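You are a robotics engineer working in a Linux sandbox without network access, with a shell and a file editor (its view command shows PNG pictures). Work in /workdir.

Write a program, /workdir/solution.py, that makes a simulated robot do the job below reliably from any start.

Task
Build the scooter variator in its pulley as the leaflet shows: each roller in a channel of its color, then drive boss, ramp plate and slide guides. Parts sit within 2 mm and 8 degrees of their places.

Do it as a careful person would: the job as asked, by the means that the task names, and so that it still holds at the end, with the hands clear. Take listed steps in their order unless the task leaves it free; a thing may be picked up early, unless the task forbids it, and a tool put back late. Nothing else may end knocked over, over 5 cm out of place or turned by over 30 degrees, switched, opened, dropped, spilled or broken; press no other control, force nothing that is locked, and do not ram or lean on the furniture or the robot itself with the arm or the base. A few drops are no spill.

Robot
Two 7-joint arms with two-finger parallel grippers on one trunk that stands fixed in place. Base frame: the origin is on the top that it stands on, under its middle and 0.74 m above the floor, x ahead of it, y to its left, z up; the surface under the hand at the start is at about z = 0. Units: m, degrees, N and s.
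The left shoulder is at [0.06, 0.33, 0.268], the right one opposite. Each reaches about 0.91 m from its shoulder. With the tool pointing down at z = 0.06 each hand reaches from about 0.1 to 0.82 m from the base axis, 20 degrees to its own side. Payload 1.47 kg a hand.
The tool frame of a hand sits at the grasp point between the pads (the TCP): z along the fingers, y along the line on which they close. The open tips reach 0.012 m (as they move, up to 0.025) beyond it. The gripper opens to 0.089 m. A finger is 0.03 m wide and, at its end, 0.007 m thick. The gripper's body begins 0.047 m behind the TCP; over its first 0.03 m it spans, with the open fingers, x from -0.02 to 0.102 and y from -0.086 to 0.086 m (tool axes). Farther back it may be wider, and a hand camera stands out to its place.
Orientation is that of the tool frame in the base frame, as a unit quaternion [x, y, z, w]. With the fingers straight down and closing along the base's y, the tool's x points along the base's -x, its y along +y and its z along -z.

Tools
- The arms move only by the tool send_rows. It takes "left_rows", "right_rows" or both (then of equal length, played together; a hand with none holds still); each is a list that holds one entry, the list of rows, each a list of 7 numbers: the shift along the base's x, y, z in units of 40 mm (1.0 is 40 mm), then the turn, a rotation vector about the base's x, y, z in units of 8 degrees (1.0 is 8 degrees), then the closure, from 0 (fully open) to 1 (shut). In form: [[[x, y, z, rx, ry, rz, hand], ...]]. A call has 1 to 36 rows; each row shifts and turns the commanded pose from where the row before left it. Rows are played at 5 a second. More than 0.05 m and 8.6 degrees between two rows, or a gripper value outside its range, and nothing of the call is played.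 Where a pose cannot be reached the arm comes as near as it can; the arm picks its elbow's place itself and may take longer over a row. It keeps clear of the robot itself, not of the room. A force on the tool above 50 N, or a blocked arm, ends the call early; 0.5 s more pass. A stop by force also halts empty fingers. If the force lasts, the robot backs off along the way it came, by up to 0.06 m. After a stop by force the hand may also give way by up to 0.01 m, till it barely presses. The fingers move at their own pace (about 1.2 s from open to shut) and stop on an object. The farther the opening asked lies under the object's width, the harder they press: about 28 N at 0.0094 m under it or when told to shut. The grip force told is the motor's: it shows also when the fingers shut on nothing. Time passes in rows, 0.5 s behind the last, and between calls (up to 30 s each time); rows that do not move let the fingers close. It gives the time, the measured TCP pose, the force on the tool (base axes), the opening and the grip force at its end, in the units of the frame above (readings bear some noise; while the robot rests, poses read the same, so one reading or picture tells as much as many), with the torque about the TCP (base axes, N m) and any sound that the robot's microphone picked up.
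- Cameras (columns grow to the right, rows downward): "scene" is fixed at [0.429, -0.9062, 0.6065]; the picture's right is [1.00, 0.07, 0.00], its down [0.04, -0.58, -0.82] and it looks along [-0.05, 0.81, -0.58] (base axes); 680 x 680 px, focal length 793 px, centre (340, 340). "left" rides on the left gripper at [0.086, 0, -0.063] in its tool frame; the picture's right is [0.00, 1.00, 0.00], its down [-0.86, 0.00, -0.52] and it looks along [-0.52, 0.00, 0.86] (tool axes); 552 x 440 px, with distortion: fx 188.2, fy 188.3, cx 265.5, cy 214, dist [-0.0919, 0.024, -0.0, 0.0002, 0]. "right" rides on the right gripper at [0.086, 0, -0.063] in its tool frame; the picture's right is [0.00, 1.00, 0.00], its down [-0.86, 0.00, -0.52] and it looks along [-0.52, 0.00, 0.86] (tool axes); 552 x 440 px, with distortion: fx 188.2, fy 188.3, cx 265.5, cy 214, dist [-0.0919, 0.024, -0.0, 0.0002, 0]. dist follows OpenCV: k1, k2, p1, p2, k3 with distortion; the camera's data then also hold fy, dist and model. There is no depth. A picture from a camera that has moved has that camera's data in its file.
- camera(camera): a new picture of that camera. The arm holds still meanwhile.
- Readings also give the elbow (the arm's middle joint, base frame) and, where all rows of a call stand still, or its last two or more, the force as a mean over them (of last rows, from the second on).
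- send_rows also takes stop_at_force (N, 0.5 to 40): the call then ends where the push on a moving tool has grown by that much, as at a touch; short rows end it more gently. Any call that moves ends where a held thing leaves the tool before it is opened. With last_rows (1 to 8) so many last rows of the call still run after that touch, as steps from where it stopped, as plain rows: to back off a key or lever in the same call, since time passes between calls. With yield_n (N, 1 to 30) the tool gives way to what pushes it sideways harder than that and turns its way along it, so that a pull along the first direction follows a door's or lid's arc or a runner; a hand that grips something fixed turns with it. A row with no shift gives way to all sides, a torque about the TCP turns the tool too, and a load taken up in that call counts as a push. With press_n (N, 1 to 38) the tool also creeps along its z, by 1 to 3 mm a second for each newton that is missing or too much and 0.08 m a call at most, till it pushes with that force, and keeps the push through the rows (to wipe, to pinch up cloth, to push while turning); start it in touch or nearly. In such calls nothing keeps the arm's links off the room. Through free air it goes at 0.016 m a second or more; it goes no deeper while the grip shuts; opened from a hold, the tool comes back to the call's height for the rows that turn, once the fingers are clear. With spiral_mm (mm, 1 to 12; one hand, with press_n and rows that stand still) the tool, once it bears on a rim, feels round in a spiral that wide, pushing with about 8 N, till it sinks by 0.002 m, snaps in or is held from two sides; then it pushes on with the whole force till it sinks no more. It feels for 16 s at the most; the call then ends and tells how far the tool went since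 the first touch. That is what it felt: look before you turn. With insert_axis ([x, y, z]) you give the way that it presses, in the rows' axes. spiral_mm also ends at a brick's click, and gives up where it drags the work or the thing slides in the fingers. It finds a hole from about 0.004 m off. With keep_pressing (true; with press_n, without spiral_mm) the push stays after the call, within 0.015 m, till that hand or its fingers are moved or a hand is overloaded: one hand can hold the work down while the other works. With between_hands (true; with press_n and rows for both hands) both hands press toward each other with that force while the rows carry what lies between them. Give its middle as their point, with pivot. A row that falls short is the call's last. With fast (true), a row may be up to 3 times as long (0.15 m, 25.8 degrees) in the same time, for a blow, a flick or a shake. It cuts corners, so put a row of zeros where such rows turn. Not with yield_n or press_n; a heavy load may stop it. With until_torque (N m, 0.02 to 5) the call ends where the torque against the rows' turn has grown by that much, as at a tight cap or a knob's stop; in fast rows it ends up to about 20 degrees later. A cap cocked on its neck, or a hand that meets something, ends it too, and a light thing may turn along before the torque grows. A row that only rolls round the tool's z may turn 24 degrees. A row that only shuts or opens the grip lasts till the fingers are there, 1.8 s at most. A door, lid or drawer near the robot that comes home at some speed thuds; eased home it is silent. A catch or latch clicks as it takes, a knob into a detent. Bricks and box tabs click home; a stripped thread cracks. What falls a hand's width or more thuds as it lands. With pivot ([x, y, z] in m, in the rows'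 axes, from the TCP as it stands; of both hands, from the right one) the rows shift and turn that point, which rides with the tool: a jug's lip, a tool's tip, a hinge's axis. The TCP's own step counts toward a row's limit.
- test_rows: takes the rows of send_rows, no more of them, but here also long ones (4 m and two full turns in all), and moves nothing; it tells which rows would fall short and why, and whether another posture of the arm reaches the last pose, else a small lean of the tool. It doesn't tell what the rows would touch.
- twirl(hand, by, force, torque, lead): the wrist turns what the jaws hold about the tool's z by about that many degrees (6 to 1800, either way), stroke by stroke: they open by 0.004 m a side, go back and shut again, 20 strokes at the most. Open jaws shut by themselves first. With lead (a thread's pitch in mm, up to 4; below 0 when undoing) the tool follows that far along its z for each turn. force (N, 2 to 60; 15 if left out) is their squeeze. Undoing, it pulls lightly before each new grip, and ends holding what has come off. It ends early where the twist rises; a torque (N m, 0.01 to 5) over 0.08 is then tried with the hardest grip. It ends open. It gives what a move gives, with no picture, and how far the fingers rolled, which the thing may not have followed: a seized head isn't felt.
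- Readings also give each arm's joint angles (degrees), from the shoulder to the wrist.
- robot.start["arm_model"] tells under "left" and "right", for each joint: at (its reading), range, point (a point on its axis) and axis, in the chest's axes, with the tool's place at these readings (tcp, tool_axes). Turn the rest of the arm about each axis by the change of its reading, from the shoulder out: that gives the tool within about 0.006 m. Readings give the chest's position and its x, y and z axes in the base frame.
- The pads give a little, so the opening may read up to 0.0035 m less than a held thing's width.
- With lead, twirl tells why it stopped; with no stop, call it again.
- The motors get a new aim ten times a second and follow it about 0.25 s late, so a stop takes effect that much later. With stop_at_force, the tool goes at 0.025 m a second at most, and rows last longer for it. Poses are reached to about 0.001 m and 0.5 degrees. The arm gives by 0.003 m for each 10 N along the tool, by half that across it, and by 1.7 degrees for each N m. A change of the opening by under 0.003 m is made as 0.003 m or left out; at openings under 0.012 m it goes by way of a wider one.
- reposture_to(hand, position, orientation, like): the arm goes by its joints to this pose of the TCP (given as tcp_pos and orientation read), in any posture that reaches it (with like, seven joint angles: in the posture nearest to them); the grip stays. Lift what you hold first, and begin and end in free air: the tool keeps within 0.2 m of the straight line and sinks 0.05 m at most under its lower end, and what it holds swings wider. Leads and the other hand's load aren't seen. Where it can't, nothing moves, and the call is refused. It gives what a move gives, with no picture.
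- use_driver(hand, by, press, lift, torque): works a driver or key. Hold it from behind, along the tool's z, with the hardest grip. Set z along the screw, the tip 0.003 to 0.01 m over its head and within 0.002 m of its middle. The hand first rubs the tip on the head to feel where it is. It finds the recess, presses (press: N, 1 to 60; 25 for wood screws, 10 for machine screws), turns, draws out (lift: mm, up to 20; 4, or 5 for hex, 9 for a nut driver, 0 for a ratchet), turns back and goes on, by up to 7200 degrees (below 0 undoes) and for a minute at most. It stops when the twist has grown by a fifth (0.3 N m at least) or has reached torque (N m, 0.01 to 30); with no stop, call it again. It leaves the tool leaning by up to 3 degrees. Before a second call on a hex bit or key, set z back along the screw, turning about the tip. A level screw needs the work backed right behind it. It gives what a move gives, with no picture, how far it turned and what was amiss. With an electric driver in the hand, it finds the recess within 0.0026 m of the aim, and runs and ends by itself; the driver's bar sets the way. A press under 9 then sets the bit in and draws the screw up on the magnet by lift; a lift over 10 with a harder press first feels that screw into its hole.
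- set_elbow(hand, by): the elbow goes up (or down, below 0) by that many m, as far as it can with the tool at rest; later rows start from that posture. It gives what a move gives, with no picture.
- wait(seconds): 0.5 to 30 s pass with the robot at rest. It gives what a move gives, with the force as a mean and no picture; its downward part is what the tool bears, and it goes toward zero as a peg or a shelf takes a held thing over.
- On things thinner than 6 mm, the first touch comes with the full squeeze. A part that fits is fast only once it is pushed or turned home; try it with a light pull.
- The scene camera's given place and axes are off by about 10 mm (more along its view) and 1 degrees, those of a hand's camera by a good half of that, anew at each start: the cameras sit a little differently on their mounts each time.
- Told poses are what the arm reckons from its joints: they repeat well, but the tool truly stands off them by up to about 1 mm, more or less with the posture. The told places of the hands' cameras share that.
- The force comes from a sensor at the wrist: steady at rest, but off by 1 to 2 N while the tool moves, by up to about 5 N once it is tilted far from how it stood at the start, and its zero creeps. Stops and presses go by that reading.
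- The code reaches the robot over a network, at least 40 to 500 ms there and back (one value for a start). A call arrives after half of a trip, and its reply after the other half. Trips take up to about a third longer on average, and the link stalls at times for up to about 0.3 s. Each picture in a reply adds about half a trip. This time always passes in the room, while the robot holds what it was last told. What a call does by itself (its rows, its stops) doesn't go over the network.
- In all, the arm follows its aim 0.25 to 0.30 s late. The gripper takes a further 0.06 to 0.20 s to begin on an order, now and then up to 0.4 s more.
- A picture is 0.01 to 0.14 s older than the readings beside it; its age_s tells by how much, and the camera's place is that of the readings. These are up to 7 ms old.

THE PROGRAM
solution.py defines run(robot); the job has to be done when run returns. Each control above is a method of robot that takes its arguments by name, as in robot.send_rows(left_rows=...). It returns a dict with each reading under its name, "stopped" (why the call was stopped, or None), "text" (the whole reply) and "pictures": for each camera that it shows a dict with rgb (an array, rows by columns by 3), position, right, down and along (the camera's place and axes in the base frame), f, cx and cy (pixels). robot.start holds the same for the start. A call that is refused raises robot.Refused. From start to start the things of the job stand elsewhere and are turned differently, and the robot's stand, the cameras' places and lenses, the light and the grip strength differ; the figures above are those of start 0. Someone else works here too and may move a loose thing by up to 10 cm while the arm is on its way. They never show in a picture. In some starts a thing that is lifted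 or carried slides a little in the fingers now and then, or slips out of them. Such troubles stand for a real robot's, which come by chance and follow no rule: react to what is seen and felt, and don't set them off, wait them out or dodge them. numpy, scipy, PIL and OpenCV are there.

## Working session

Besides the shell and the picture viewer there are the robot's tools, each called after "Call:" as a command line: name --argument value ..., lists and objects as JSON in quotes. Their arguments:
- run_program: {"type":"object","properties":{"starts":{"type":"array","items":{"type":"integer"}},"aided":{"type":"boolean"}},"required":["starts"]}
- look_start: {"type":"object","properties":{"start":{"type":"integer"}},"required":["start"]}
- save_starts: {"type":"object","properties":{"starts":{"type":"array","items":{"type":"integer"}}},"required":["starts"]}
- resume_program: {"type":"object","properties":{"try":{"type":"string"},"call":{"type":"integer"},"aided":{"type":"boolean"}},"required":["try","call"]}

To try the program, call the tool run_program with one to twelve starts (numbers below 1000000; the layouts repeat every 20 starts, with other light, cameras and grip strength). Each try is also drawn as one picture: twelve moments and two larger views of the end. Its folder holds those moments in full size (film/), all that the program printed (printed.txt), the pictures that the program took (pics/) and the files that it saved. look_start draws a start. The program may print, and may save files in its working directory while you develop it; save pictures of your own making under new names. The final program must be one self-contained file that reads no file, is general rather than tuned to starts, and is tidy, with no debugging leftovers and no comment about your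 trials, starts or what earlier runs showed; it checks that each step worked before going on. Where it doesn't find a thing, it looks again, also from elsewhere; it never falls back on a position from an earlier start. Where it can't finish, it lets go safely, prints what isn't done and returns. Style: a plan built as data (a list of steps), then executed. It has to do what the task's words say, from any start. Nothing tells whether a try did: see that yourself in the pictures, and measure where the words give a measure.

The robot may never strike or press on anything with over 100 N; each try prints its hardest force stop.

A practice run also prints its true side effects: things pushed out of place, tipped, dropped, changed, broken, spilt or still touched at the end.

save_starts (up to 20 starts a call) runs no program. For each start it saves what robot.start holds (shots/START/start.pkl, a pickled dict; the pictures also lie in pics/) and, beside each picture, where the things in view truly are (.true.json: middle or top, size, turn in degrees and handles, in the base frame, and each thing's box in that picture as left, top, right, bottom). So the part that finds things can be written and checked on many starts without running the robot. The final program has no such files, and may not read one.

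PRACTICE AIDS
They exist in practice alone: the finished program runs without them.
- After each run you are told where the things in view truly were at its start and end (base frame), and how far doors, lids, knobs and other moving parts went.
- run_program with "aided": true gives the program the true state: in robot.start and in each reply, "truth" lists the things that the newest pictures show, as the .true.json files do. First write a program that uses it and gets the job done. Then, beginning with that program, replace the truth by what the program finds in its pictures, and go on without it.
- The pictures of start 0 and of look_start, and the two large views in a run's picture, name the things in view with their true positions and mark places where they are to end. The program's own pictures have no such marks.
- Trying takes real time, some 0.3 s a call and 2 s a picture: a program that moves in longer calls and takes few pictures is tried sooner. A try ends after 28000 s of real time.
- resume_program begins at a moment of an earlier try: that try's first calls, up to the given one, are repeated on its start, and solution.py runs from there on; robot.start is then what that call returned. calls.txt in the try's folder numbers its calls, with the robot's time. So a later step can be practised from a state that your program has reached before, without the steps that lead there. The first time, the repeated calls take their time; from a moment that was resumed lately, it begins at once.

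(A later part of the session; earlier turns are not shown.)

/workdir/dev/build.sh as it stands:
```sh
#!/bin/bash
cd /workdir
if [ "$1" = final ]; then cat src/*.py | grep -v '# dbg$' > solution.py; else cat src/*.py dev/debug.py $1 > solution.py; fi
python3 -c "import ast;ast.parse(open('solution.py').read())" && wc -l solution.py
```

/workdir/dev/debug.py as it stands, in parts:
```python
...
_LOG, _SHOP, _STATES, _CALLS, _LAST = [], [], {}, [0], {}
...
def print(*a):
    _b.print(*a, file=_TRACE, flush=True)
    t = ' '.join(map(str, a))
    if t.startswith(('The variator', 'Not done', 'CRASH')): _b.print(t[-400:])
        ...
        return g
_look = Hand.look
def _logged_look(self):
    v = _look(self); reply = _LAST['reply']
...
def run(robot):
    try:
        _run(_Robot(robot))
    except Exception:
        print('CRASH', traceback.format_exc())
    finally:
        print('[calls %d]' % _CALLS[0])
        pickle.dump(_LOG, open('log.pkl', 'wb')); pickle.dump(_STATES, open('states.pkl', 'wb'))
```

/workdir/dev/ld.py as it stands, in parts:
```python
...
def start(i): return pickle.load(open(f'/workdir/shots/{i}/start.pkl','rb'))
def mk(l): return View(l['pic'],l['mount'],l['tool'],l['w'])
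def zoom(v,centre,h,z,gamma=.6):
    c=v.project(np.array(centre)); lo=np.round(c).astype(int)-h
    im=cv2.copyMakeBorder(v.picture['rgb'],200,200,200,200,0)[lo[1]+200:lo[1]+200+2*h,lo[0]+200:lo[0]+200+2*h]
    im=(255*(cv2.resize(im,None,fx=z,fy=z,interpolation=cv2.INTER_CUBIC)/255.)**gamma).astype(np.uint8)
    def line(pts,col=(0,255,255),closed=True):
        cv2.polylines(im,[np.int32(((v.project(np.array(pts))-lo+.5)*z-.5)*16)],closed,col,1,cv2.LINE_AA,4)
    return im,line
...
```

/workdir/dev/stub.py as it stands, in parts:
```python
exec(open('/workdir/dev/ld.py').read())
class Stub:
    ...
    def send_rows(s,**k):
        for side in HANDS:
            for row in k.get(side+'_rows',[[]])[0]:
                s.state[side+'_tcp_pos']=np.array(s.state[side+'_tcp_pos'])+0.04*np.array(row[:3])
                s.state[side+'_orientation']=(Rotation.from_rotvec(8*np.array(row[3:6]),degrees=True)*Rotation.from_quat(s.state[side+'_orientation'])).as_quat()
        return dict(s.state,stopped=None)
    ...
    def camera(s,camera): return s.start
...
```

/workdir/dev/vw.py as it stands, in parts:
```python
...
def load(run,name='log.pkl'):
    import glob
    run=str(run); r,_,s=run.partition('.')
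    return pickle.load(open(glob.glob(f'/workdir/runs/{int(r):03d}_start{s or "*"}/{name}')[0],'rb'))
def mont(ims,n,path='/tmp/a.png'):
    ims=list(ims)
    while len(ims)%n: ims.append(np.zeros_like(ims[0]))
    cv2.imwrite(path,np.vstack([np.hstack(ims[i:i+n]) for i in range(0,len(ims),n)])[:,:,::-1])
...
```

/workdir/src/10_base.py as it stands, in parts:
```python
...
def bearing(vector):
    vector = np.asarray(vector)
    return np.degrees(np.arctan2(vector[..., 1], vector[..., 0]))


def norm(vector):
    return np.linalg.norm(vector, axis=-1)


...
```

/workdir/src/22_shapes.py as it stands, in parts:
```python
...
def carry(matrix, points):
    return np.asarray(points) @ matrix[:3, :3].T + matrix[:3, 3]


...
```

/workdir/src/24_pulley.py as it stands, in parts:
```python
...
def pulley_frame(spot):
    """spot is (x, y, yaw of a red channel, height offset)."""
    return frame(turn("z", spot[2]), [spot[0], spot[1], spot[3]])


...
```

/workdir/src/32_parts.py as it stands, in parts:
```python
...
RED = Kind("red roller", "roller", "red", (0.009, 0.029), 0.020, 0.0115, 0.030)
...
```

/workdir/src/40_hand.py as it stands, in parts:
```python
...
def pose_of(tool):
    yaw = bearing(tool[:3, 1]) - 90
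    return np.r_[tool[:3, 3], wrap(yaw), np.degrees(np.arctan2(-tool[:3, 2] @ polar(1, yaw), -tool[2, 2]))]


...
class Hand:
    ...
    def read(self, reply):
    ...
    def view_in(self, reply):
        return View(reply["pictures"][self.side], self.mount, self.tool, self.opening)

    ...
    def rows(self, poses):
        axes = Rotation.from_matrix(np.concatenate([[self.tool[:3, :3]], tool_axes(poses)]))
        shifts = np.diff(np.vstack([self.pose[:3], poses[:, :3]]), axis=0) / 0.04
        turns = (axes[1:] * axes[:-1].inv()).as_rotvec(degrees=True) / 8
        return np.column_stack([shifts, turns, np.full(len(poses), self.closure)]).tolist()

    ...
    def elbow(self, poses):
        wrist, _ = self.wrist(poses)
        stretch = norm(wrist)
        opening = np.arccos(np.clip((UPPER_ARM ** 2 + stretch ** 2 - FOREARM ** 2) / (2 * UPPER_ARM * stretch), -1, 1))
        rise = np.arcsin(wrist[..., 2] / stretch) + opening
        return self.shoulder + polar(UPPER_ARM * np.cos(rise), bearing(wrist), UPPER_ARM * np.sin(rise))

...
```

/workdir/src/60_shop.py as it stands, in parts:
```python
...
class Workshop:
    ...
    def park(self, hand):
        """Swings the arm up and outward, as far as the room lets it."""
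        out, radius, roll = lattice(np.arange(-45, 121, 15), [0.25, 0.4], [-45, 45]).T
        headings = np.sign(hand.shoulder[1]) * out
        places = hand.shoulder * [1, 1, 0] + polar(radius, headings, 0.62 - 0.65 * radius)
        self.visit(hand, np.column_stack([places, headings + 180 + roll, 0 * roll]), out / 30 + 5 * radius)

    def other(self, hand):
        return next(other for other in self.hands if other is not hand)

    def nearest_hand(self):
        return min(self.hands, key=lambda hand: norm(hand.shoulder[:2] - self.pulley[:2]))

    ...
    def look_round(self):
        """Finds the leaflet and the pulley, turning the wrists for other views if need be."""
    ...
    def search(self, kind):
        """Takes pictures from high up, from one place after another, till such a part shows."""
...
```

```bash
cd /workdir; cat dev/vw.py; python3 - <<'E'
exec(open('/workdir/dev/ld.py').read())
ims=[]
for run,idx in (('30.0',None),('30.5',None),('30.7',None),('30.8',None),('30.9',None)):
    L=load(run)
    c=[i for i,l in enumerate(L) if l['tag']=='trace']
    print(run,c[:20])
    sel={'30.0':[[i for i,l in enumerate(L) if l['tag']=='review'][0]],'30.5':[c[0] if c else 0,c[-1] if c else 0]}.get(run,c[:1])
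    for i in sel:
        l=L[i]; v=mk(l); im,line=zoom(v,[*l['pulley'][:2],0.04],95,3,0.7); cv2.putText(im,f"{run} {i}",(5,20),0,0.7,(255,0,255),2); ims.append(im)
        for t in l['truth']:
            if 'roller' in t['name'] and 'rest' not in t['name'] and t['centre'][2]>0.015 and norm(np.array(t['centre'][:2])-l['pulley'][:2])<0.07:
                p=carry(np.linalg.inv(pulley_frame(l['pulley'])),t['centre']); print('  ',t['name'],round(norm(p[:2])*1e3,1),round(float(bearing(p))),p[2].round(4),t.get('tilt'),t.get('yaw'))
mont(ims,3)
E
```

```text
import pickle,sys,cv2,numpy as np
def load(run,name='log.pkl'):
    import glob
    run=str(run); r,_,s=run.partition('.')
    return pickle.load(open(glob.glob(f'/workdir/runs/{int(r):03d}_start{s or "*"}/{name}')[0],'rb'))
def mont(ims,n,path='/tmp/a.png'):
    ims=list(ims)
    while len(ims)%n: ims.append(np.zeros_like(ims[0]))
    cv2.imwrite(path,np.vstack([np.hstack(ims[i:i+n]) for i in range(0,len(ims),n)])[:,:,::-1])
def crop(im,cx,cy,h,z,gamma=1):
    c=cv2.getRectSubPix(im,(2*h,2*h),(cx,cy))
    c=cv2.resize(c,None,fx=z,fy=z,interpolation=cv2.INTER_CUBIC)
    return (255*(c/255.)**gamma).astype(np.uint8)
30.0 []
   red roller 0.1 -55 0.022 63 104.0
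30.5 [26, 35, 57, 61, 65, 69, 73]
   red roller 29.0 -120 0.0362 90 -37.0
   yellow roller 29.4 55 0.0412 46 25.0
   red roller 29.0 -1 0.0362 90 -97.0
   red roller 28.2 121 0.0362 90 -157.0
   red roller 29.4 -120 0.0364 90 -47.0
   yellow roller 29.5 55 0.0414 42 12.0
   red roller 29.8 0 0.0364 90 -107.0
   yellow roller 28.4 -177 0.0364 90 73.0
   red roller 27.6 119 0.0364 90 -167.0
   yellow roller 37.6 -63 0.0424 138 -14.0
30.7 [23, 32, 36, 40, 44, 48, 52, 56, 60, 64, 68, 72, 76, 80, 84, 88, 92, 96, 100, 104]
   red roller 30.2 -1 0.0365 91 -70.0
   red roller 43.9 91 0.0365 97 45.0
30.8 [29]
   red roller 30.5 -3 0.0414 42 -44.0
   red roller 26.3 120 0.0424 83 -46.0
30.9 [33, 42]
   red roller 28.4 -119 0.0363 91 175.0
   red roller 29.3 0 0.0363 90 110.0
   red roller 30.0 116 0.0413 42 -89.0
```

View /tmp/a.png

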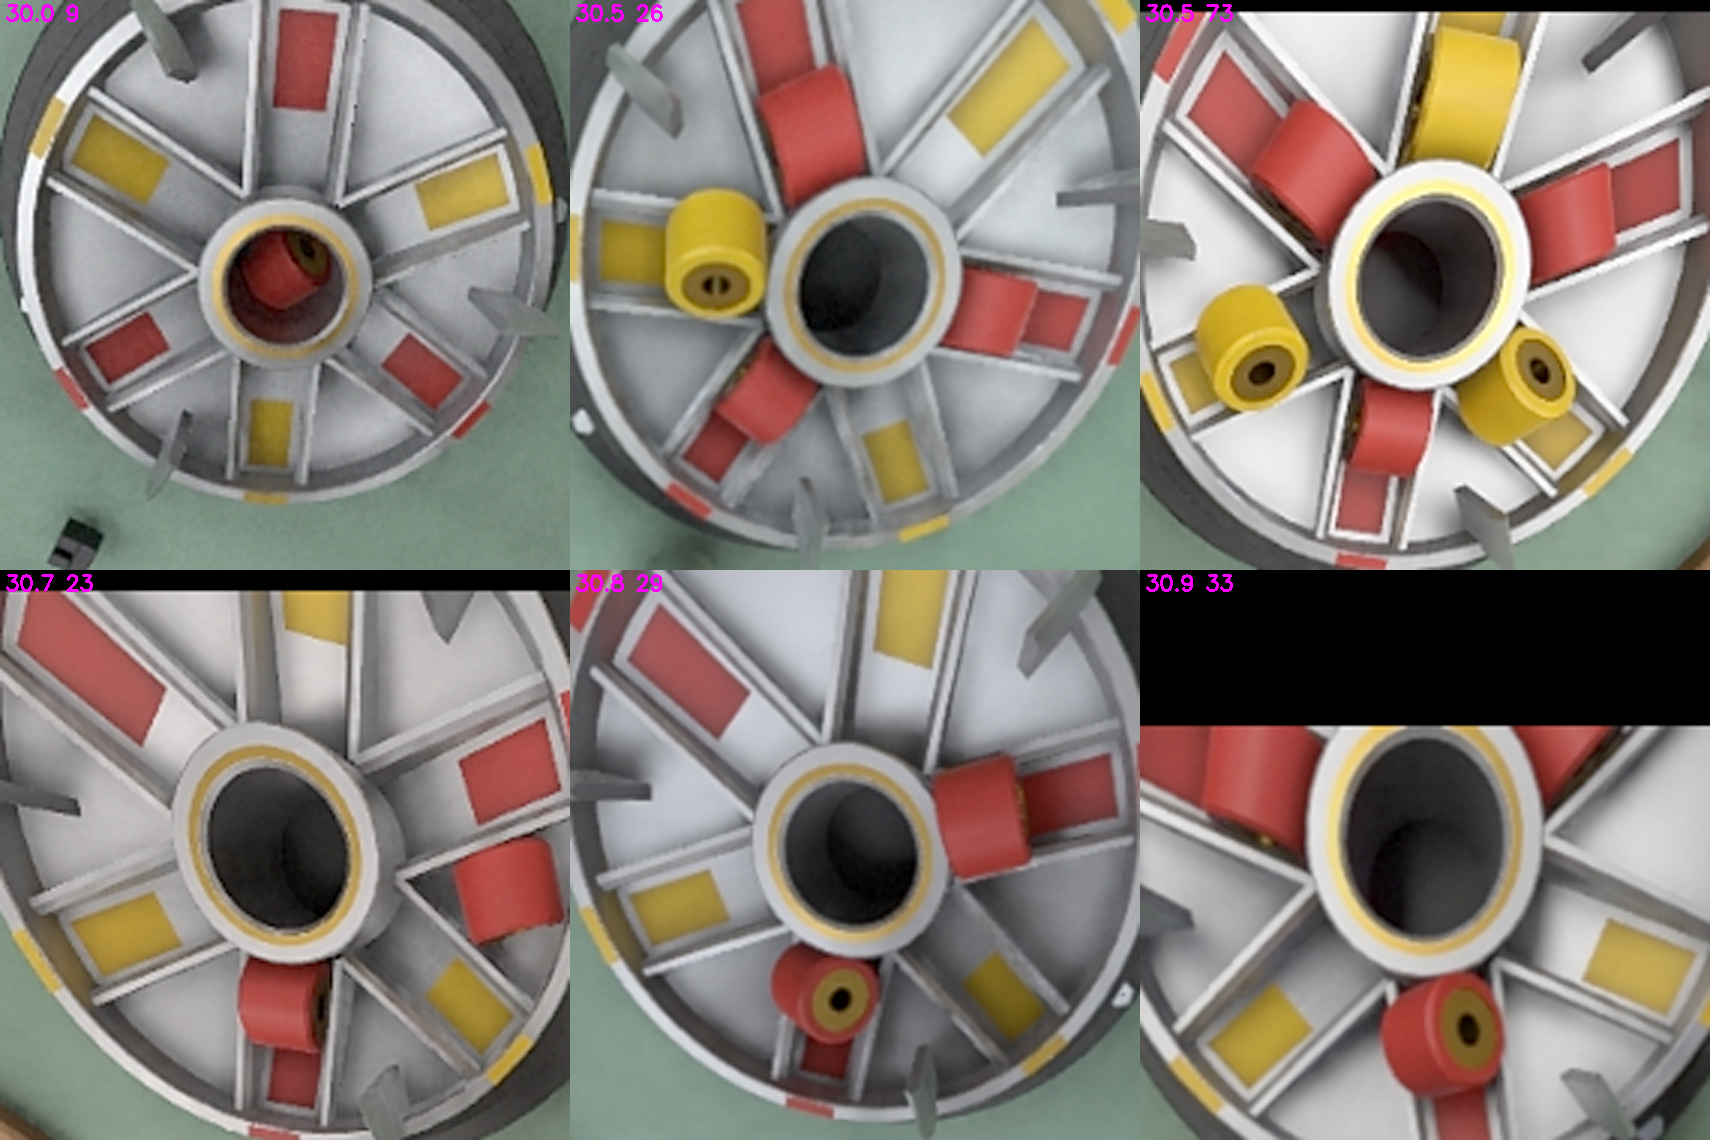

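```bash
cd /workdir; grep -l "arm was blocked" runs/*/trace.txt runs/*/printed.txt; sed -n '/call 1[89][0-9], /,/STOP/p' runs/030_start0/trace.txt | cut -c1-200| head -30; sed -n 205,222p runs/030_start0/calls.txt | cut -c1-200; ls runs/030_start0; python3 - <<'E'
exec(open('/workdir/dev/ld.py').read())
L=load('30.0')
for i,l in enumerate(L):
    if l['tag']=='search' and l['call']<285: print(i,l['call'],l['side'],pose_of(l['tool']).round(2))
E
```

```text
runs/028_start4/trace.txt
runs/030_start0/trace.txt
runs/030_start5/trace.txt
    [state at call 197, cpu 17]
    choices []
    [pic 49 search]
    [pic 50 search]
    [pic 51 search]
    [pic 52 search]
    [pic 53 search]
    [pic 54 search]
    [call 219 STOP] stopped in row 31 (left hand): the arm was blocked (forearm on something outside); the commanded pose is now the measured one
205 348.4 s send_rows
206 348.5 s camera
207 348.9 s test_rows
208 355.0 s send_rows
209 355.2 s camera
210 355.5 s test_rows
211 360.1 s send_rows
212 360.2 s camera
213 360.6 s test_rows
214 365.3 s send_rows
215 365.5 s camera
216 365.9 s test_rows
217 372.2 s send_rows
218 372.6 s test_rows
219 380.2 s send_rows
220 380.4 s test_rows
221 385.9 s send_rows
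222 386.1 s camera
calls.txt
film
film.png
log.pkl
pics
printed.txt
solution.py
states.pkl
trace.txt
20 107 right [ 0.36 -0.11  0.28  0.34 -0.12]
21 110 right [  0.36  -0.21   0.28 119.74   0.12]
22 113 right [   0.36   -0.21    0.28 -119.74   -0.12]
23 116 right [ 0.56 -0.01  0.28 60.   -0.06]
24 119 right [  0.16  -0.21   0.28 179.77  -0.23]
25 122 right [  0.46  -0.41   0.28 -60.1    0.16]
31 142 left [ 0.36 -0.21  0.28  0.23 -0.11]
32 145 left [  0.36  -0.21   0.28 119.9    0.02]
33 148 left [   0.36   -0.21    0.28 -120.1     0.1 ]
34 151 left [ 0.46 -0.01  0.28 60.41  0.27]
35 154 left [  0.16  -0.11   0.28 179.89  -0.23]
36 157 left [  0.56  -0.01   0.28 -60.16   0.14]
37 161 left [ 0.36 -0.21  0.28  0.23  0.11]
38 164 left [  0.36  -0.21   0.28 119.84   0.06]
39 167 left [   0.36   -0.21    0.28 -120.      0.06]
40 170 left [ 0.46 -0.01  0.28 60.    0.21]
41 173 left [   0.16   -0.11    0.28 -179.89   -0.11]
42 176 left [  0.56  -0.01   0.28 -60.1   -0.26]
43 182 right [ 0.36 -0.11  0.28 -0.   -0.11]
44 185 right [  0.36  -0.21   0.28 120.    -0.14]
45 188 right [   0.36   -0.21    0.28 -120.      0.1 ]
46 191 right [ 0.56 -0.01  0.28 60.1   0.06]
47 194 right [  0.16  -0.21   0.28 179.77  -0.12]
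48 197 right [  0.46  -0.41   0.28 -59.9    0.37]
49 200 right [ 0.36 -0.11  0.28 -0.23 -0.11]
50 203 right [  0.36  -0.21   0.28 120.    -0.2 ]
51 206 right [   0.36   -0.21    0.28 -120.      0.16]
52 209 right [ 0.56 -0.01  0.28 60.   -0.41]
53 212 right [   0.16   -0.21    0.28 -179.89    0.23]
54 215 right [  0.46  -0.41   0.28 -60.     0.11]
55 222 left [ 0.36 -0.21  0.28  0.    0.34]
56 225 left [  0.36  -0.21   0.28 119.9   -0.28]
57 228 left [   0.36   -0.21    0.28 -119.74    0.23]
58 231 left [ 0.46 -0.01  0.28 60.   -0.17]
59 234 left [   0.16   -0.11    0.28 -180.      0.11]
60 237 left [  0.56  -0.01   0.28 -60.26  -0.06]
61 243 right [ 0.36 -0.11  0.28  0.11  0.  ]
62 246 right [  0.36  -0.21   0.28 120.1    0.21]
63 249 right [   0.36   -0.21    0.28 -120.51   -0.14]
64 252 right [ 0.56 -0.01  0.28 60.41  0.3 ]
65 255 right [  0.16  -0.21   0.28 179.77   0.  ]
66 258 right [  0.46  -0.41   0.28 -60.    -0.33]
67 261 right [ 0.36 -0.11  0.28 -0.    0.11]
68 264 right [  0.36  -0.21   0.28 120.1    0.06]
69 267 right [   0.36   -0.21    0.28 -119.9     0.11]
70 270 right [ 0.56 -0.01  0.28 59.9   0.24]
71 273 right [   0.16   -0.21    0.28 -179.89   -0.23]
72 276 right [  0.46  -0.41   0.28 -60.26   0.17]
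73 283 left [ 0.36 -0.21  0.28 -0.11  0.  ]
```

View /workdir/runs/030_start0/film.png

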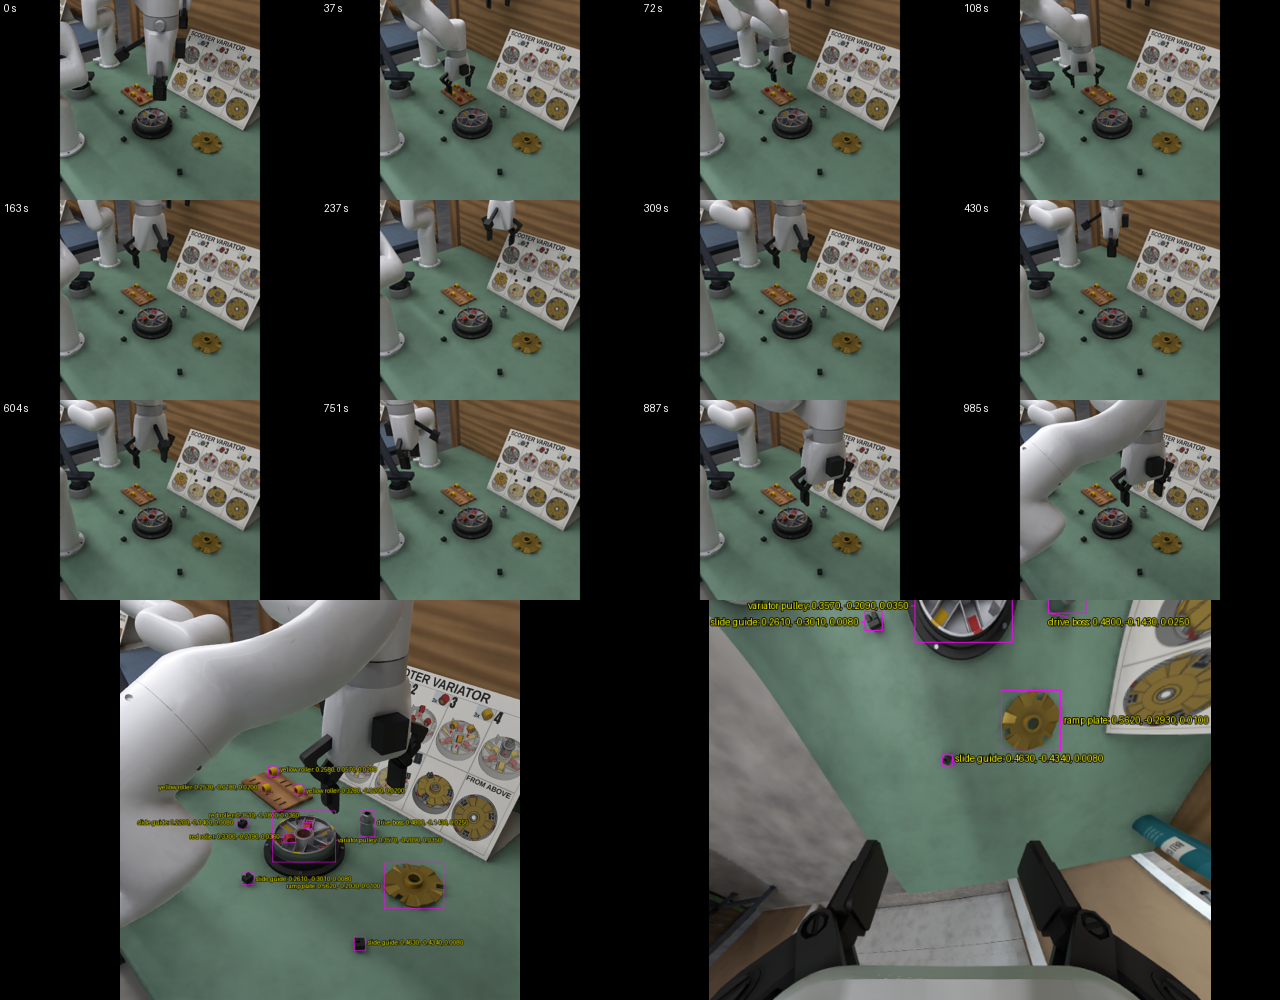

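```bash
cd /workdir; grep -B4 -A3 "arm was blocked" runs/028_start4/trace.txt runs/030_start5/trace.txt | cut -c1-220 | head -50; cat > /tmp/x.py <<'E'
def _run(robot):
    r=robot
    def show(d,side='left'):
        print({k:np.round(d[k],3).tolist() for k in d if k.startswith(side) and ('pos' in k or 'joint' in k or 'elbow' in k or 'force' in k)}, d.get('stopped'))
    show(r.start); show(r.start,'right')
    d=r.camera(camera='scene'); d=r.camera(camera='left')
E
dev/build.sh /tmp/x.py
```

```text
runs/028_start4/trace.txt-    [unreach] right [  0.223   0.313   0.042 -80.333  24.   ] 7 right hand would fall short: row 1, 2, 3, 4, 5, 6, 7 (row 1: the arm would meet the other arm; short by 0.2 m and 0.0 degrees; ano
runs/028_start4/trace.txt-    [unreach] right [  0.222   0.318   0.044 -80.333  12.   ] 7 right hand would fall short: row 1, 2, 3, 4, 5, 6, 7 (row 1: the arm would meet the other arm; short by 0.2 m and 0.0 degrees; ano
runs/028_start4/trace.txt-    [unreach] right [  0.223   0.312   0.045 -80.333  24.   ] 7 right hand would fall short: row 1, 2, 3, 4, 5, 6, 7 (row 1: the arm would meet the other arm; short by 0.2 m and 0.0 degrees; ano
runs/028_start4/trace.txt-    [unreach] right [  0.222   0.318   0.047 -80.333  12.   ] 7 right hand would fall short: row 1, 2, 3, 4, 5, 6, 7 (row 1: the arm would meet the other arm; short by 0.2 m and 0.0 degrees; ano
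runs/028_start4/trace.txt:    [call 134 STOP] stopped in row 16 (left hand): the arm was blocked (arm near the other arm); the commanded pose is now the measured one
runs/028_start4/trace.txt-red roller at 240 degrees: the right hand was stopped on its way
runs/028_start4/trace.txt-red roller at 240 degrees
runs/028_start4/trace.txt-    [state at call 134, cpu 14]
--
runs/030_start5/trace.txt-    [unreach] left [ 0.383 -0.162  0.17  60.     0.   ] 5 left hand would fall short: row 1, 2, 3, 4 (row 1: joint 1 at its end (1 is at the shoulder); short by 0.02 m and 5.0 degrees; another p
runs/030_start5/trace.txt-    [unreach] left [  0.408  -0.228   0.11  340.      0.   ] 5 left hand would fall short: row 1, 2, 3, 4, 5 (row 1: joint 1 at its end (1 is at the shoulder); short by 0.028 m and 24.0 degrees;
runs/030_start5/trace.txt-    [unreach] left [  0.346  -0.155   0.17  100.      0.   ] 5 left hand would fall short: row 1, 2, 3, 4 (row 1: joint 1 at its end (1 is at the shoulder); short by 0.024 m and 5.0 degrees; ano
runs/030_start5/trace.txt-    [unreach] left [  0.328  -0.162   0.17  120.      0.   ] 5 left hand would fall short: row 1, 2, 3, 4, 5 (row 1: joint 1 at its end (1 is at the shoulder); short by 0.028 m and 10.0 degrees;
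runs/030_start5/trace.txt:    [call 448 STOP] stopped in row 8 (left hand): the arm was blocked (forearm on something outside); the commanded pose is now the measured one
runs/030_start5/trace.txt-Giving up: the work cannot be checked
runs/030_start5/trace.txt-Not done: yellow roller at 60 degrees, yellow roller at 300 degrees, drive boss, ramp plate, slide guide at 30 degrees, slide guide at 150 degrees, slide guide at 270 degrees
runs/030_start5/trace.txt-[calls 449]
1950 solution.py
```

Call:
resume_program --try "030_start0" --call 219 --aided true

```text
start 0: the program ran to its end; ended at 381 s after 2 calls; force stops 0; side effects: none; picture: runs/031_start0/film.png
truly, at the start (base frame, m): red roller middle [0.218, 0.021, 0.02], turned -48.0 degrees; yellow roller middle [0.253, -0.018, 0.02], turned -48.0 degrees; red roller middle [0.288, -0.056, 0.02], turned -48.0 degrees; yellow roller middle [0.258, 0.057, 0.02], turned -48.0 degrees; red roller middle [0.293, 0.019, 0.02], turned -48.0 degrees; yellow roller middle [0.328, -0.02, 0.02], turned -48.0 degrees; drive boss middle [0.48, -0.143, 0.025], turned 144.0 degrees; ramp plate middle [0.562, -0.293, 0.01], turned -159.0 degrees; slide guide middle [0.22, -0.14, 0.008], turned 153.0 degrees; slide guide middle [0.261, -0.301, 0.008], turned 139.0 degrees; slide guide middle [0.463, -0.434, 0.008], turned -175.0 degrees; leaflet middle [0.622, -0.009, 0.133], turned -44.0 degrees; variator pulley middle [0.357, -0.209, 0.035], turned -45.0 degrees; roller rest middle [0.273, 0.0, 0.007], turned -48.0 degrees
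truly, at the end (base frame, m): red roller middle [0.33, -0.219, 0.036], turned -158.0 degrees; yellow roller middle [0.253, -0.018, 0.02], turned -48.0 degrees; yellow roller middle [0.258, 0.057, 0.02], turned -48.0 degrees; red roller middle [0.361, -0.18, 0.036], turned -99.0 degrees; yellow roller middle [0.328, -0.02, 0.02], turned -48.0 degrees; drive boss middle [0.48, -0.143, 0.025], turned 144.0 degrees; ramp plate middle [0.562, -0.293, 0.01], turned -159.0 degrees; slide guide middle [0.22, -0.14, 0.008], turned 153.0 degrees; slide guide middle [0.261, -0.301, 0.008], turned 139.0 degrees; slide guide middle [0.463, -0.434, 0.008], turned -175.0 degrees
```

```bash
cd /workdir; cat runs/031_start0/trace.txt; ls runs/031_start0/pics | tail -5; grep -n "unreach\|STOP" runs/030_start5/trace.txt | cut -c1-200 | awk 'NR<=6'; grep -c unreach runs/030_start5/trace.txt;  python3 - <<'E'
import pickle,numpy as np
d=pickle.load(open('/workdir/shots/0/start.pkl','rb'))
import pprint; pprint.pprint(d['arm_model']['left'])
E
```

```text
{'left_tcp_pos': [0.28, 0.28, 0.367], 'left_wrist_force': [-0.6, -0.3, 0.1], 'left_finger_force': 0.1, 'left_joint angles': [84.0, -66.1, -29.8, 129.3, -29.2, 111.1, -5.0], 'left_elbow': [0.06, 0.581, 0.429], "left joints allow a turn about the tool's z of": [220.0, -330.0]} stopped in row 31 (left hand): the arm was blocked (forearm on something outside); the commanded pose is now the measured one
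{'right_tcp_pos': [-0.14, -0.677, 0.36], 'right_wrist_force': [-0.2, 0.5, 0.3], 'right_finger_force': 0.1, 'right_joint angles': [25.2, 17.2, -151.1, 110.3, 8.6, 85.1, -53.0], 'right_elbow': [0.109, -0.335, 0.562]} stopped in row 31 (left hand): the arm was blocked (forearm on something outside); the commanded pose is now the measured one
[calls 2]
258_scene.json
258_scene.png
259_left.json
259_left.png
217:    [call 342 STOP] stopped in row 1 (right hand): the held thing left the tool; the commanded pose is now the measured one
271:    [unreach] left [ 0.393 -0.203  0.073 80.     0.   ] 6 left hand would fall short: row 1, 2, 3, 4 (row 1: joint 1 at its end (1 is at the shoulder); short by 0.023 m and 1.0 degrees; another po
272:    [unreach] left [  0.395  -0.198   0.073 250.      0.   ] 6 left hand would fall short: row 1, 2, 3, 4, 5, 6 (row 1: joint 1 at its end (1 is at the shoulder); short by 0.022 m and 41.0 degrees
273:    [unreach] left [  0.389  -0.202   0.073 -20.      0.   ] 6 left hand would fall short: row 1, 2, 3, 4, 5, 6 (row 1: joint 1 at its end (1 is at the shoulder); short by 0.023 m and 24.0 degrees
274:    [unreach] left [  0.395  -0.199   0.072  60.    -12.   ] 6 left hand would fall short: row 1, 2, 3, 4 (row 1: joint 1 at its end (1 is at the shoulder); short by 0.022 m and 6.0 degrees; anoth
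275:    [unreach] left [  0.394  -0.203   0.073 130.      0.   ] 6 left hand would fall short: row 1, 2, 3, 4, 5, 6 (row 1: joint 1 at its end (1 is at the shoulder); short by 0.023 m and 12.0 degrees
40
{'at': [28.48, 9.21, 12.33, 86.21, -1.96, 84.79, -139.09],
 'axis': [[0.0, 0.0, -1.0],
          [0.4769, 0.879, 0.0],
          [-0.1406, 0.0763, -0.9871],
          [0.6512, 0.7581, -0.0342],
          [-0.7534, 0.6512, 0.0907],
          [0.6539, 0.7566, -0.0001],
          [0.0, 0.0001, 1.0]],
 'point': [[0.06, 0.33, 0.0],
           [0.06, 0.33, 0.0],
           [0.1012, 0.3076, 0.2893],
           [0.1404, 0.2736, 0.2811],
           [0.4055, 0.048, 0.3271],
           [0.4055, 0.048, 0.3271],
           [0.463, -0.0017, 0.2301]],
 'range': [[-175.0, 175.0],
           [-116.0, 118.0],
           [-175.0, 175.0],
           [-3.0, 181.0],
           [-175.0, 175.0],
           [-95.0, 178.0],
           [-175.0, 175.0]],
 'slides': [False, False, False, False, False, False, False],
 'tcp': [0.463, -0.0017, 0.0804],
 'tool_axes': [[-1.0, -0.0012, 0.0],
               [-0.0012, 1.0, -0.0001],
               [0.0, -0.0001, -1.0]]}
```

View /workdir/runs/031_start0/film.png

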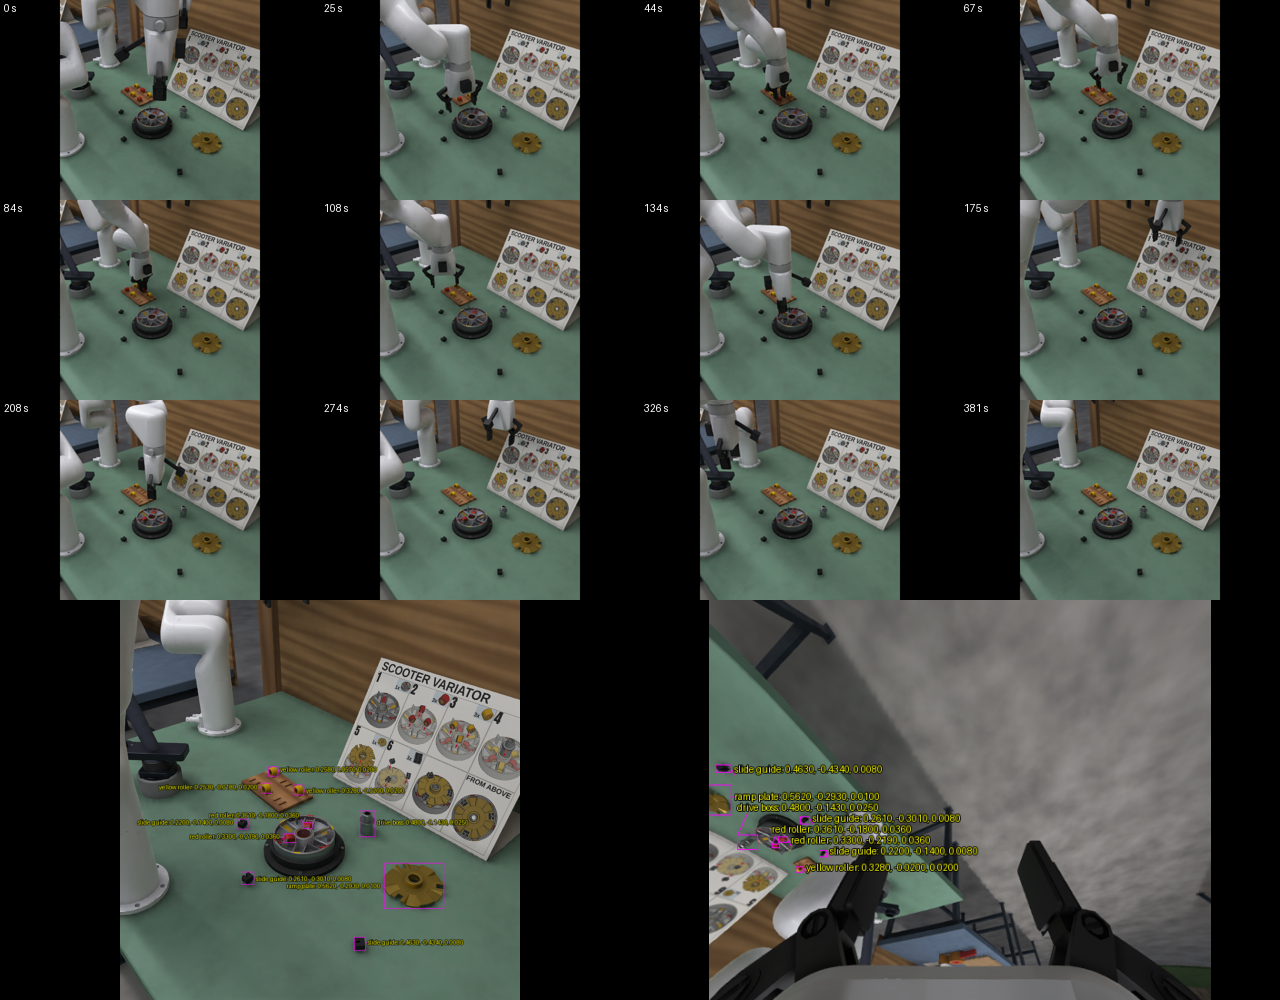

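```bash
cd /workdir; python3 - <<'E'
s=open('dev/debug.py').read()
s=s.replace("_look = Hand.look\n","""_read = Hand.read
_ELB = []
def _logged_read(self, reply):
    try: _read(self, reply)
    finally:
        e = np.array(reply[self.side + '_elbow']); m = self.elbow(self.pose)
        _ELB.append((_CALLS[0], self.side, self.pose.copy(), e, m, np.array(reply[self.side + '_joint angles'])))
Hand.read = _logged_read
_look = Hand.look
""")
s=s.replace("pickle.dump(_LOG,","pickle.dump(_ELB, open('elbow.pkl', 'wb')); pickle.dump(_LOG,")
open('dev/debug.py','w').write(s)
E
cat > /tmp/x.py <<'E'
def _send(self, rows, **options):
    for first in range(0, len(rows), 8):
        reply = self.robot.send_rows(**{f"{self.side}_rows": [rows[first:first + 8]]}, **options)
        self.read(reply)
        if reply["stopped"]:
            return reply["stopped"]
Hand.send=_send
def _run(robot):
    shop=Workshop(robot); shop.look_round()
    for h in shop.hands: h.calibrated=True
    Hand.look=lambda self: self.view_in(robot.start)
    shop.note=lambda v: None
    shop.room.note_mat=lambda v: None
    shop.hand=shop.nearest_hand(); shop.park(shop.other(shop.hand))
    for k in range(3):
        try: shop.search(RED)
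        except Failed as e: print(e); break
E
dev/build.sh /tmp/x.py
```

```text
1969 solution.py
```

Call:
run_program --starts '[0]' --aided true

```text
start 0: the program ran to its end; ended at 281 s after 163 calls; force stops 0; side effects: none; picture: runs/032_start0/film.png
truly, at the start (base frame, m): red roller middle [0.218, 0.021, 0.02], turned -48.0 degrees; yellow roller middle [0.253, -0.018, 0.02], turned -48.0 degrees; red roller middle [0.288, -0.056, 0.02], turned -48.0 degrees; yellow roller middle [0.258, 0.057, 0.02], turned -48.0 degrees; red roller middle [0.293, 0.019, 0.02], turned -48.0 degrees; yellow roller middle [0.328, -0.02, 0.02], turned -48.0 degrees; drive boss middle [0.48, -0.143, 0.025], turned 144.0 degrees; ramp plate middle [0.562, -0.293, 0.01], turned -159.0 degrees; slide guide middle [0.22, -0.14, 0.008], turned 153.0 degrees; slide guide middle [0.261, -0.301, 0.008], turned 139.0 degrees; slide guide middle [0.463, -0.434, 0.008], turned -175.0 degrees; leaflet middle [0.622, -0.009, 0.133], turned -44.0 degrees; variator pulley middle [0.357, -0.209, 0.035], turned -45.0 degrees; roller rest middle [0.273, 0.0, 0.007], turned -48.0 degrees
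truly, at the end (base frame, m): red roller middle [0.218, 0.021, 0.02], turned -48.0 degrees; yellow roller middle [0.253, -0.018, 0.02], turned -48.0 degrees; red roller middle [0.288, -0.056, 0.02], turned -48.0 degrees; yellow roller middle [0.258, 0.057, 0.02], turned -48.0 degrees; red roller middle [0.293, 0.019, 0.02], turned -48.0 degrees; yellow roller middle [0.328, -0.02, 0.02], turned -48.0 degrees; drive boss middle [0.48, -0.143, 0.025], turned 144.0 degrees; ramp plate middle [0.562, -0.293, 0.01], turned -159.0 degrees; slide guide middle [0.22, -0.14, 0.008], turned 153.0 degrees; slide guide middle [0.261, -0.301, 0.008], turned 139.0 degrees; slide guide middle [0.463, -0.434, 0.008], turned -175.0 degrees; roller rest middle [0.273, 0.0, 0.007], turned -48.0 degrees
```

```bash
cd /workdir; cat runs/032_start0/trace.txt | cut -c1-200; cat > dev/elb.py <<'E'
import sys; sys.path.insert(0,'/workdir/dev')
from vw import *
np.set_printoptions(suppress=True,linewidth=200)
for c,side,p,e,m,j in load(sys.argv[1],'elbow.pkl'):
    if len(sys.argv)<3 or side==sys.argv[2]: print(c,side[0],p[:3].round(2),int(p[3]),e.round(2),'err',int(np.linalg.norm(e-m)*1000),j.round().astype(int))
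E
python3 dev/elb.py 32.0 left; python3 dev/elb.py 32.0 right | awk 'NR%3==0'
```

```text
  first look [  0.624  -0.005 -44.4  ] 2.84 [ 0.358 -0.204  0.   ] 3.72
    [call 163 STOP] stopped in row 7 (left hand): the arm was blocked; the commanded pose is now the measured one
the left hand was stopped on its way
[calls 163]
0 l [ 0.46 -0.    0.35] 0 [0.14 0.27 0.55] err 7 [  28    9   12   86   -2   85 -139]
2 l [0.47 0.1  0.35] 55 [0.1  0.31 0.56] err 1 [ 23  -2   6  99   0  83 -96]
3 l [0.45 0.21 0.36] 113 [0.04 0.33 0.57] err 3 [ 14 -14   2 110   0  84 -51]
4 l [0.45 0.23 0.36] 120 [0.04 0.33 0.56] err 2 [ 13 -15   2 111   1  84 -46]
42 l [0.46 0.05 0.33] 70 [0.12 0.29 0.56] err 2 [ 24   3  12  97  -1  80 -74]
43 l [ 0.38 -0.16  0.29] 12 [0.18 0.21 0.52] err 31 [  38   24   25   77  -10   81 -105]
44 l [ 0.36 -0.2   0.28] 0 [0.18 0.18 0.5 ] err 37 [  43   31   27   70  -14   83 -112]
46 l [ 0.36 -0.2   0.28] 52 [0.17 0.18 0.5 ] err 25 [ 48  29  20  70 -10  82 -61]
47 l [ 0.36 -0.2   0.28] 112 [0.16 0.18 0.5 ] err 14 [53 29 11 70 -6 82 -4]
48 l [ 0.36 -0.2   0.28] 119 [0.16 0.17 0.5 ] err 12 [54 29 10 70 -5 82  4]
50 l [ 0.36 -0.2   0.28] 172 [0.15 0.17 0.5 ] err 1 [61 28 -1 70  0 81 53]
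51 l [ 0.36 -0.2   0.28] -127 [0.14 0.16 0.5 ] err 11 [ 67  28  -9  71   4  81 111]
52 l [ 0.36 -0.2   0.28] -120 [0.14 0.16 0.5 ] err 13 [ 68  28 -10  71   5  81 118]
54 l [ 0.4  -0.15  0.28] -175 [0.15 0.2  0.52] err 3 [57 22 -3 80  1 78 59]
55 l [ 0.43 -0.08  0.28] 124 [0.15 0.24 0.54] err 2 [46 15  2 90 -1 75 -7]
56 l [ 0.45 -0.01  0.28] 67 [0.13 0.27 0.55] err 3 [ 36   9   5  98   0  73 -71]
57 l [ 0.46 -0.    0.28] 60 [0.13 0.27 0.55] err 3 [ 35   8   5  99   0  73 -79]
59 l [ 0.35 -0.07  0.28] 107 [0.1  0.28 0.56] err 1 [ 44   2  10 106  -1  72 -18]
60 l [ 0.2  -0.1   0.28] 165 [0.06 0.3  0.56] err 8 [ 51  -5  20 114   2  71  57]
61 l [ 0.16 -0.1   0.28] 179 [0.05 0.31 0.56] err 13 [ 52  -7  24 115   3  71  75]
63 l [ 0.33 -0.1   0.28] -129 [0.11 0.26 0.55] err 8 [ 43   7  16 101  -2  73 110]
64 l [ 0.53 -0.02  0.28] -67 [0.19 0.23 0.52] err 3 [ 38  23  -3  79   1  79 148]
65 l [ 0.56 -0.    0.28] -59 [0.2  0.23 0.51] err 6 [ 37  25  -5  75   2  80 153]
67 l [ 0.53 -0.04  0.28] -112 [0.2  0.22 0.51] err 4 [ 36  26   4  74  -2  80 108]
68 l [ 0.5  -0.09  0.28] -171 [0.2  0.22 0.51] err 18 [34 27 14 73 -6 81 55]
69 l [ 0.46 -0.13  0.28] 128 [0.2  0.21 0.5 ] err 31 [ 33  29  24  72 -11  82   4]
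70 l [ 0.41 -0.17  0.28] 67 [0.2 0.2 0.5] err 46 [ 32  31  34  71 -17  83 -48]
71 l [ 0.36 -0.2   0.28] 7 [0.21 0.2  0.49] err 63 [  32   34   44   70  -23   84 -100]
72 l [ 0.36 -0.2   0.28] 0 [0.21 0.19 0.49] err 65 [  32   35   45   69  -24   85 -106]
74 l [ 0.36 -0.2   0.28] 52 [0.2  0.19 0.49] err 50 [ 37  33  36  69 -18  84 -57]
75 l [ 0.36 -0.2   0.28] 112 [0.18 0.18 0.5 ] err 36 [ 43  30  26  70 -13  83   0]
76 l [ 0.36 -0.2   0.28] 119 [0.18 0.18 0.5 ] err 34 [ 44  30  25  70 -12  82   7]
78 l [ 0.36 -0.2   0.28] 172 [0.17 0.18 0.5 ] err 21 [50 30 16 70 -8 82 58]
79 l [ 0.36 -0.2   0.28] -127 [0.16 0.17 0.5 ] err 9 [ 56  29   7  70  -3  82 115]
80 l [ 0.36 -0.2   0.28] -119 [0.16 0.17 0.5 ] err 8 [ 56  28   6  70  -3  82 122]
82 l [ 0.4  -0.15  0.28] -175 [0.16 0.21 0.52] err 15 [45 22 13 80 -5 78 63]
83 l [ 0.43 -0.08  0.28] 124 [0.16 0.25 0.54] err 18 [32 16 18 89 -5 76 -4]
84 l [ 0.46 -0.01  0.28] 67 [0.14 0.28 0.55] err 13 [ 22   9  21  98  -4  74 -70]
85 l [ 0.46 -0.    0.28] 60 [0.14 0.28 0.55] err 13 [ 21   9  21  98  -3  74 -77]
87 l [ 0.35 -0.07  0.28] 107 [0.1  0.28 0.56] err 5 [ 30   3  25 106  -1  72 -17]
88 l [ 0.2  -0.1   0.28] 165 [0.05 0.3  0.56] err 16 [ 37  -6  34 114   4  71  56]
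89 l [ 0.16 -0.1   0.28] -179 [0.04 0.3  0.56] err 24 [ 38  -8  37 116   5  71  73]
91 l [ 0.33 -0.1   0.28] -129 [0.12 0.26 0.55] err 15 [ 30   8  30 100  -4  73 111]
92 l [ 0.53 -0.02  0.28] -68 [0.2  0.25 0.52] err 19 [ 25  23  15  78  -6  79 152]
93 l [ 0.56 -0.    0.28] -60 [0.21 0.25 0.51] err 16 [ 25  26  12  75  -5  80 157]
95 l [0.39 0.16 0.33] -83 [0.   0.34 0.56] err 16 [ 17 -21   8 121   3  80 120]
96 l [0.21 0.36 0.39] -74 [-0.17  0.36  0.46] err 75 [  6 -61  -6 132  -5 109 107]
97 l [0.02 0.55 0.45] -34 [-0.19  0.32  0.43] err 327 [ -7 -65 -27 110 -31 129 106]
98 l [-0.    0.57  0.46] -30 [-0.18  0.32  0.44] err 318 [ -8 -64 -30 105 -35 129 104]
160 l [0.07 0.49 0.43] -83 [-0.2   0.39  0.4 ] err 369 [ 10 -73 -20 117 -26 132  82]
161 l [0.16 0.41 0.41] -146 [-0.15  0.5   0.4 ] err 324 [ 37 -74 -15 127 -18 125  55]
162 l [0.24 0.33 0.38] 149 [-0.01  0.58  0.42] err 286 [ 69 -70 -22 131 -23 116  20]
163 l [0.29 0.27 0.36] 111 [0.06 0.57 0.44] err 270 [ 85 -63 -32 129 -30 109 -10]
7 r [ 0.41 -0.3   0.3 ] 117 [-0.01 -0.28  0.55] err 59 [-23 -26  23 129  10  76  57]
10 r [ 0.38 -0.15  0.28] -61 [-0.   -0.34  0.56] err 22 [ 16 -22  11 129   4  72 -94]
14 r [ 0.36 -0.13  0.28] -54 [-0.01 -0.34  0.56] err 30 [ 18 -23  14 130   6  72 -96]
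17 r [ 0.36 -0.2   0.28] 127 [-0.07 -0.25  0.53] err 123 [-20 -38  34 136  21  78  56]
21 r [ 0.36 -0.2   0.28] -127 [-0.05 -0.32  0.54] err 49 [  4 -32  15 136   8  74 -37]
25 r [ 0.49 -0.09  0.28] 128 [ 0.12 -0.3   0.56] err 9 [ -5   4  35 105  -2  72  82]
29 r [ 0.36 -0.06  0.28] 113 [ 0.01 -0.31  0.56] err 48 [  6 -17  31 123   9  72  99]
33 r [ 0.3  -0.22  0.28] -137 [-0.06 -0.45  0.51] err 58 [ 40 -44 -12 144  -8  79 -10]
37 r [ 0.36 -0.59  0.3 ] -114 [-0.04 -0.44  0.53] err 156 [ 30 -35 -56 120 -28  82 -81]
40 r [-0.14 -0.68  0.36] 104 [-0.1  -0.27  0.51] err 187 [-37 -40 -57 108 -33  96 -14]
102 r [ 0.42 -0.44  0.31] -86 [-0.01 -0.44  0.54] err 123 [ 41 -31 -45 123 -22  81 -89]
106 r [ 0.36 -0.13  0.28] -54 [ 0.04 -0.42  0.55] err 61 [ 64 -26 -26 130 -11  73 -81]
109 r [ 0.36 -0.2   0.28] 127 [-0.03 -0.38  0.55] err 6 [ 26 -30  -2 136  -1  74  78]
113 r [ 0.36 -0.2   0.28] -127 [-0.   -0.43  0.54] err 68 [ 49 -33 -20 136 -12  75 -19]
117 r [ 0.49 -0.09  0.28] 128 [ 0.12 -0.29  0.56] err 3 [ 39   3 -10 105   1  72  80]
121 r [ 0.36 -0.06  0.28] 113 [ 0.05 -0.35  0.57] err 12 [ 52 -14 -10 123  -2  71 110]
125 r [ 0.3  -0.22  0.28] -137 [ 0.05 -0.56  0.46] err 225 [ 80 -58 -37 142 -31  90  16]
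129 r [ 0.43 -0.22  0.28] -24 [ 0.21 -0.55  0.4 ] err 325 [114 -69 -58 121 -54 104 -89]
133 r [ 0.36 -0.15  0.28] -115 [ 0.14 -0.52  0.49] err 219 [102 -49 -52 130 -36  86   0]
136 r [ 0.36 -0.2   0.28] 120 [ 0.03 -0.48  0.53] err 128 [ 67 -38 -34 135 -21  78 103]
140 r [ 0.36 -0.2   0.28] -120 [ 0.12 -0.55  0.46] err 254 [ 96 -57 -49 133 -39  91   3]
144 r [ 0.55 -0.01  0.28] 67 [ 0.15 -0.14  0.48] err 115 [ 78  39 -69  78  36  87 124]
148 r [ 0.18 -0.19  0.28] 172 [-0.2  -0.2   0.35] err 345 [ 159   84 -149  148   33  110    4]
152 r [ 0.42 -0.34  0.28] -83 [ 0.01 -0.25  0.55] err 77 [ 140   26 -148  130   14   74 -111]
156 r [ 0.16 -0.72  0.33] -177 [ 0.1  -0.3   0.56] err 42 [  72   17 -153  116    8   80  -86]
```

```bash
cd /workdir; cat > /tmp/x.py <<'E'
def _run(robot):
    shop=Workshop(robot); shop.look_round()
    for h in shop.hands: h.calibrated=True
    Hand.look=lambda self: self.view_in(robot.start)
    shop.note=lambda v: None
    shop.room.note_mat=lambda v: None
    def tidy(self):
        j=np.array(_ELB[-1][5]); assert _ELB[-1][1]==self.side
        if abs(j[2])>15:
            t0=_LAST['reply']['time']; p0=self.pose.copy()
            try:
                r=robot.reposture_to(hand=self.side,position=self.pose[:3].tolist(),orientation=Rotation.from_matrix(self.tool[:3,:3]).as_quat().tolist(),like=[float(j[0]+j[2]),float(j[1]),0,float(j[3]),0,float(j[5]),float(j[6])])
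            except robot.Refused as e:
                print('refused',e); return
            self.read(r); print('repost',self.side,j.round(),'->',np.round(_ELB[-1][5]),'dt',round(r['time']-t0,1),((self.pose-p0)*[1e3,1e3,1e3,1,1]).round(1),r['text'][:150] if _CALLS[0]<20 else '')
    def up(self):
        j=np.array(_ELB[-1][5])
        if abs(j[2])>15:
            t0=_LAST['reply']['time']; p0=self.pose.copy()
            try: r=robot.set_elbow(hand=self.side,by=0.3)
            except robot.Refused as e:
                print('refused',e); return
            self.read(r); print('up',self.side,j.round(),'->',np.round(_ELB[-1][5]),'dt',round(r['time']-t0,1),((self.pose-p0)*[1e3,1e3,1e3,1,1]).round(1),r['text'][:150] if _CALLS[0]<130 and _CALLS[0]>100 else '')
    fix=[tidy]
    def _send(self, rows, **options):
        for first in range(0, len(rows), 10):
            reply = self.robot.send_rows(**{f"{self.side}_rows": [rows[first:first + 10]]}, **options)
            self.read(reply)
            if reply["stopped"]:
                return reply["stopped"]
            fix[0](self)
    Hand.send=_send
    shop.hand=shop.nearest_hand(); shop.park(shop.other(shop.hand))
    for k in range(3):
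        if k==1: fix[0]=up
        try: shop.search(RED)
        except Failed as e: print(e); break
E
dev/build.sh /tmp/x.py
```

```text
1989 solution.py
```

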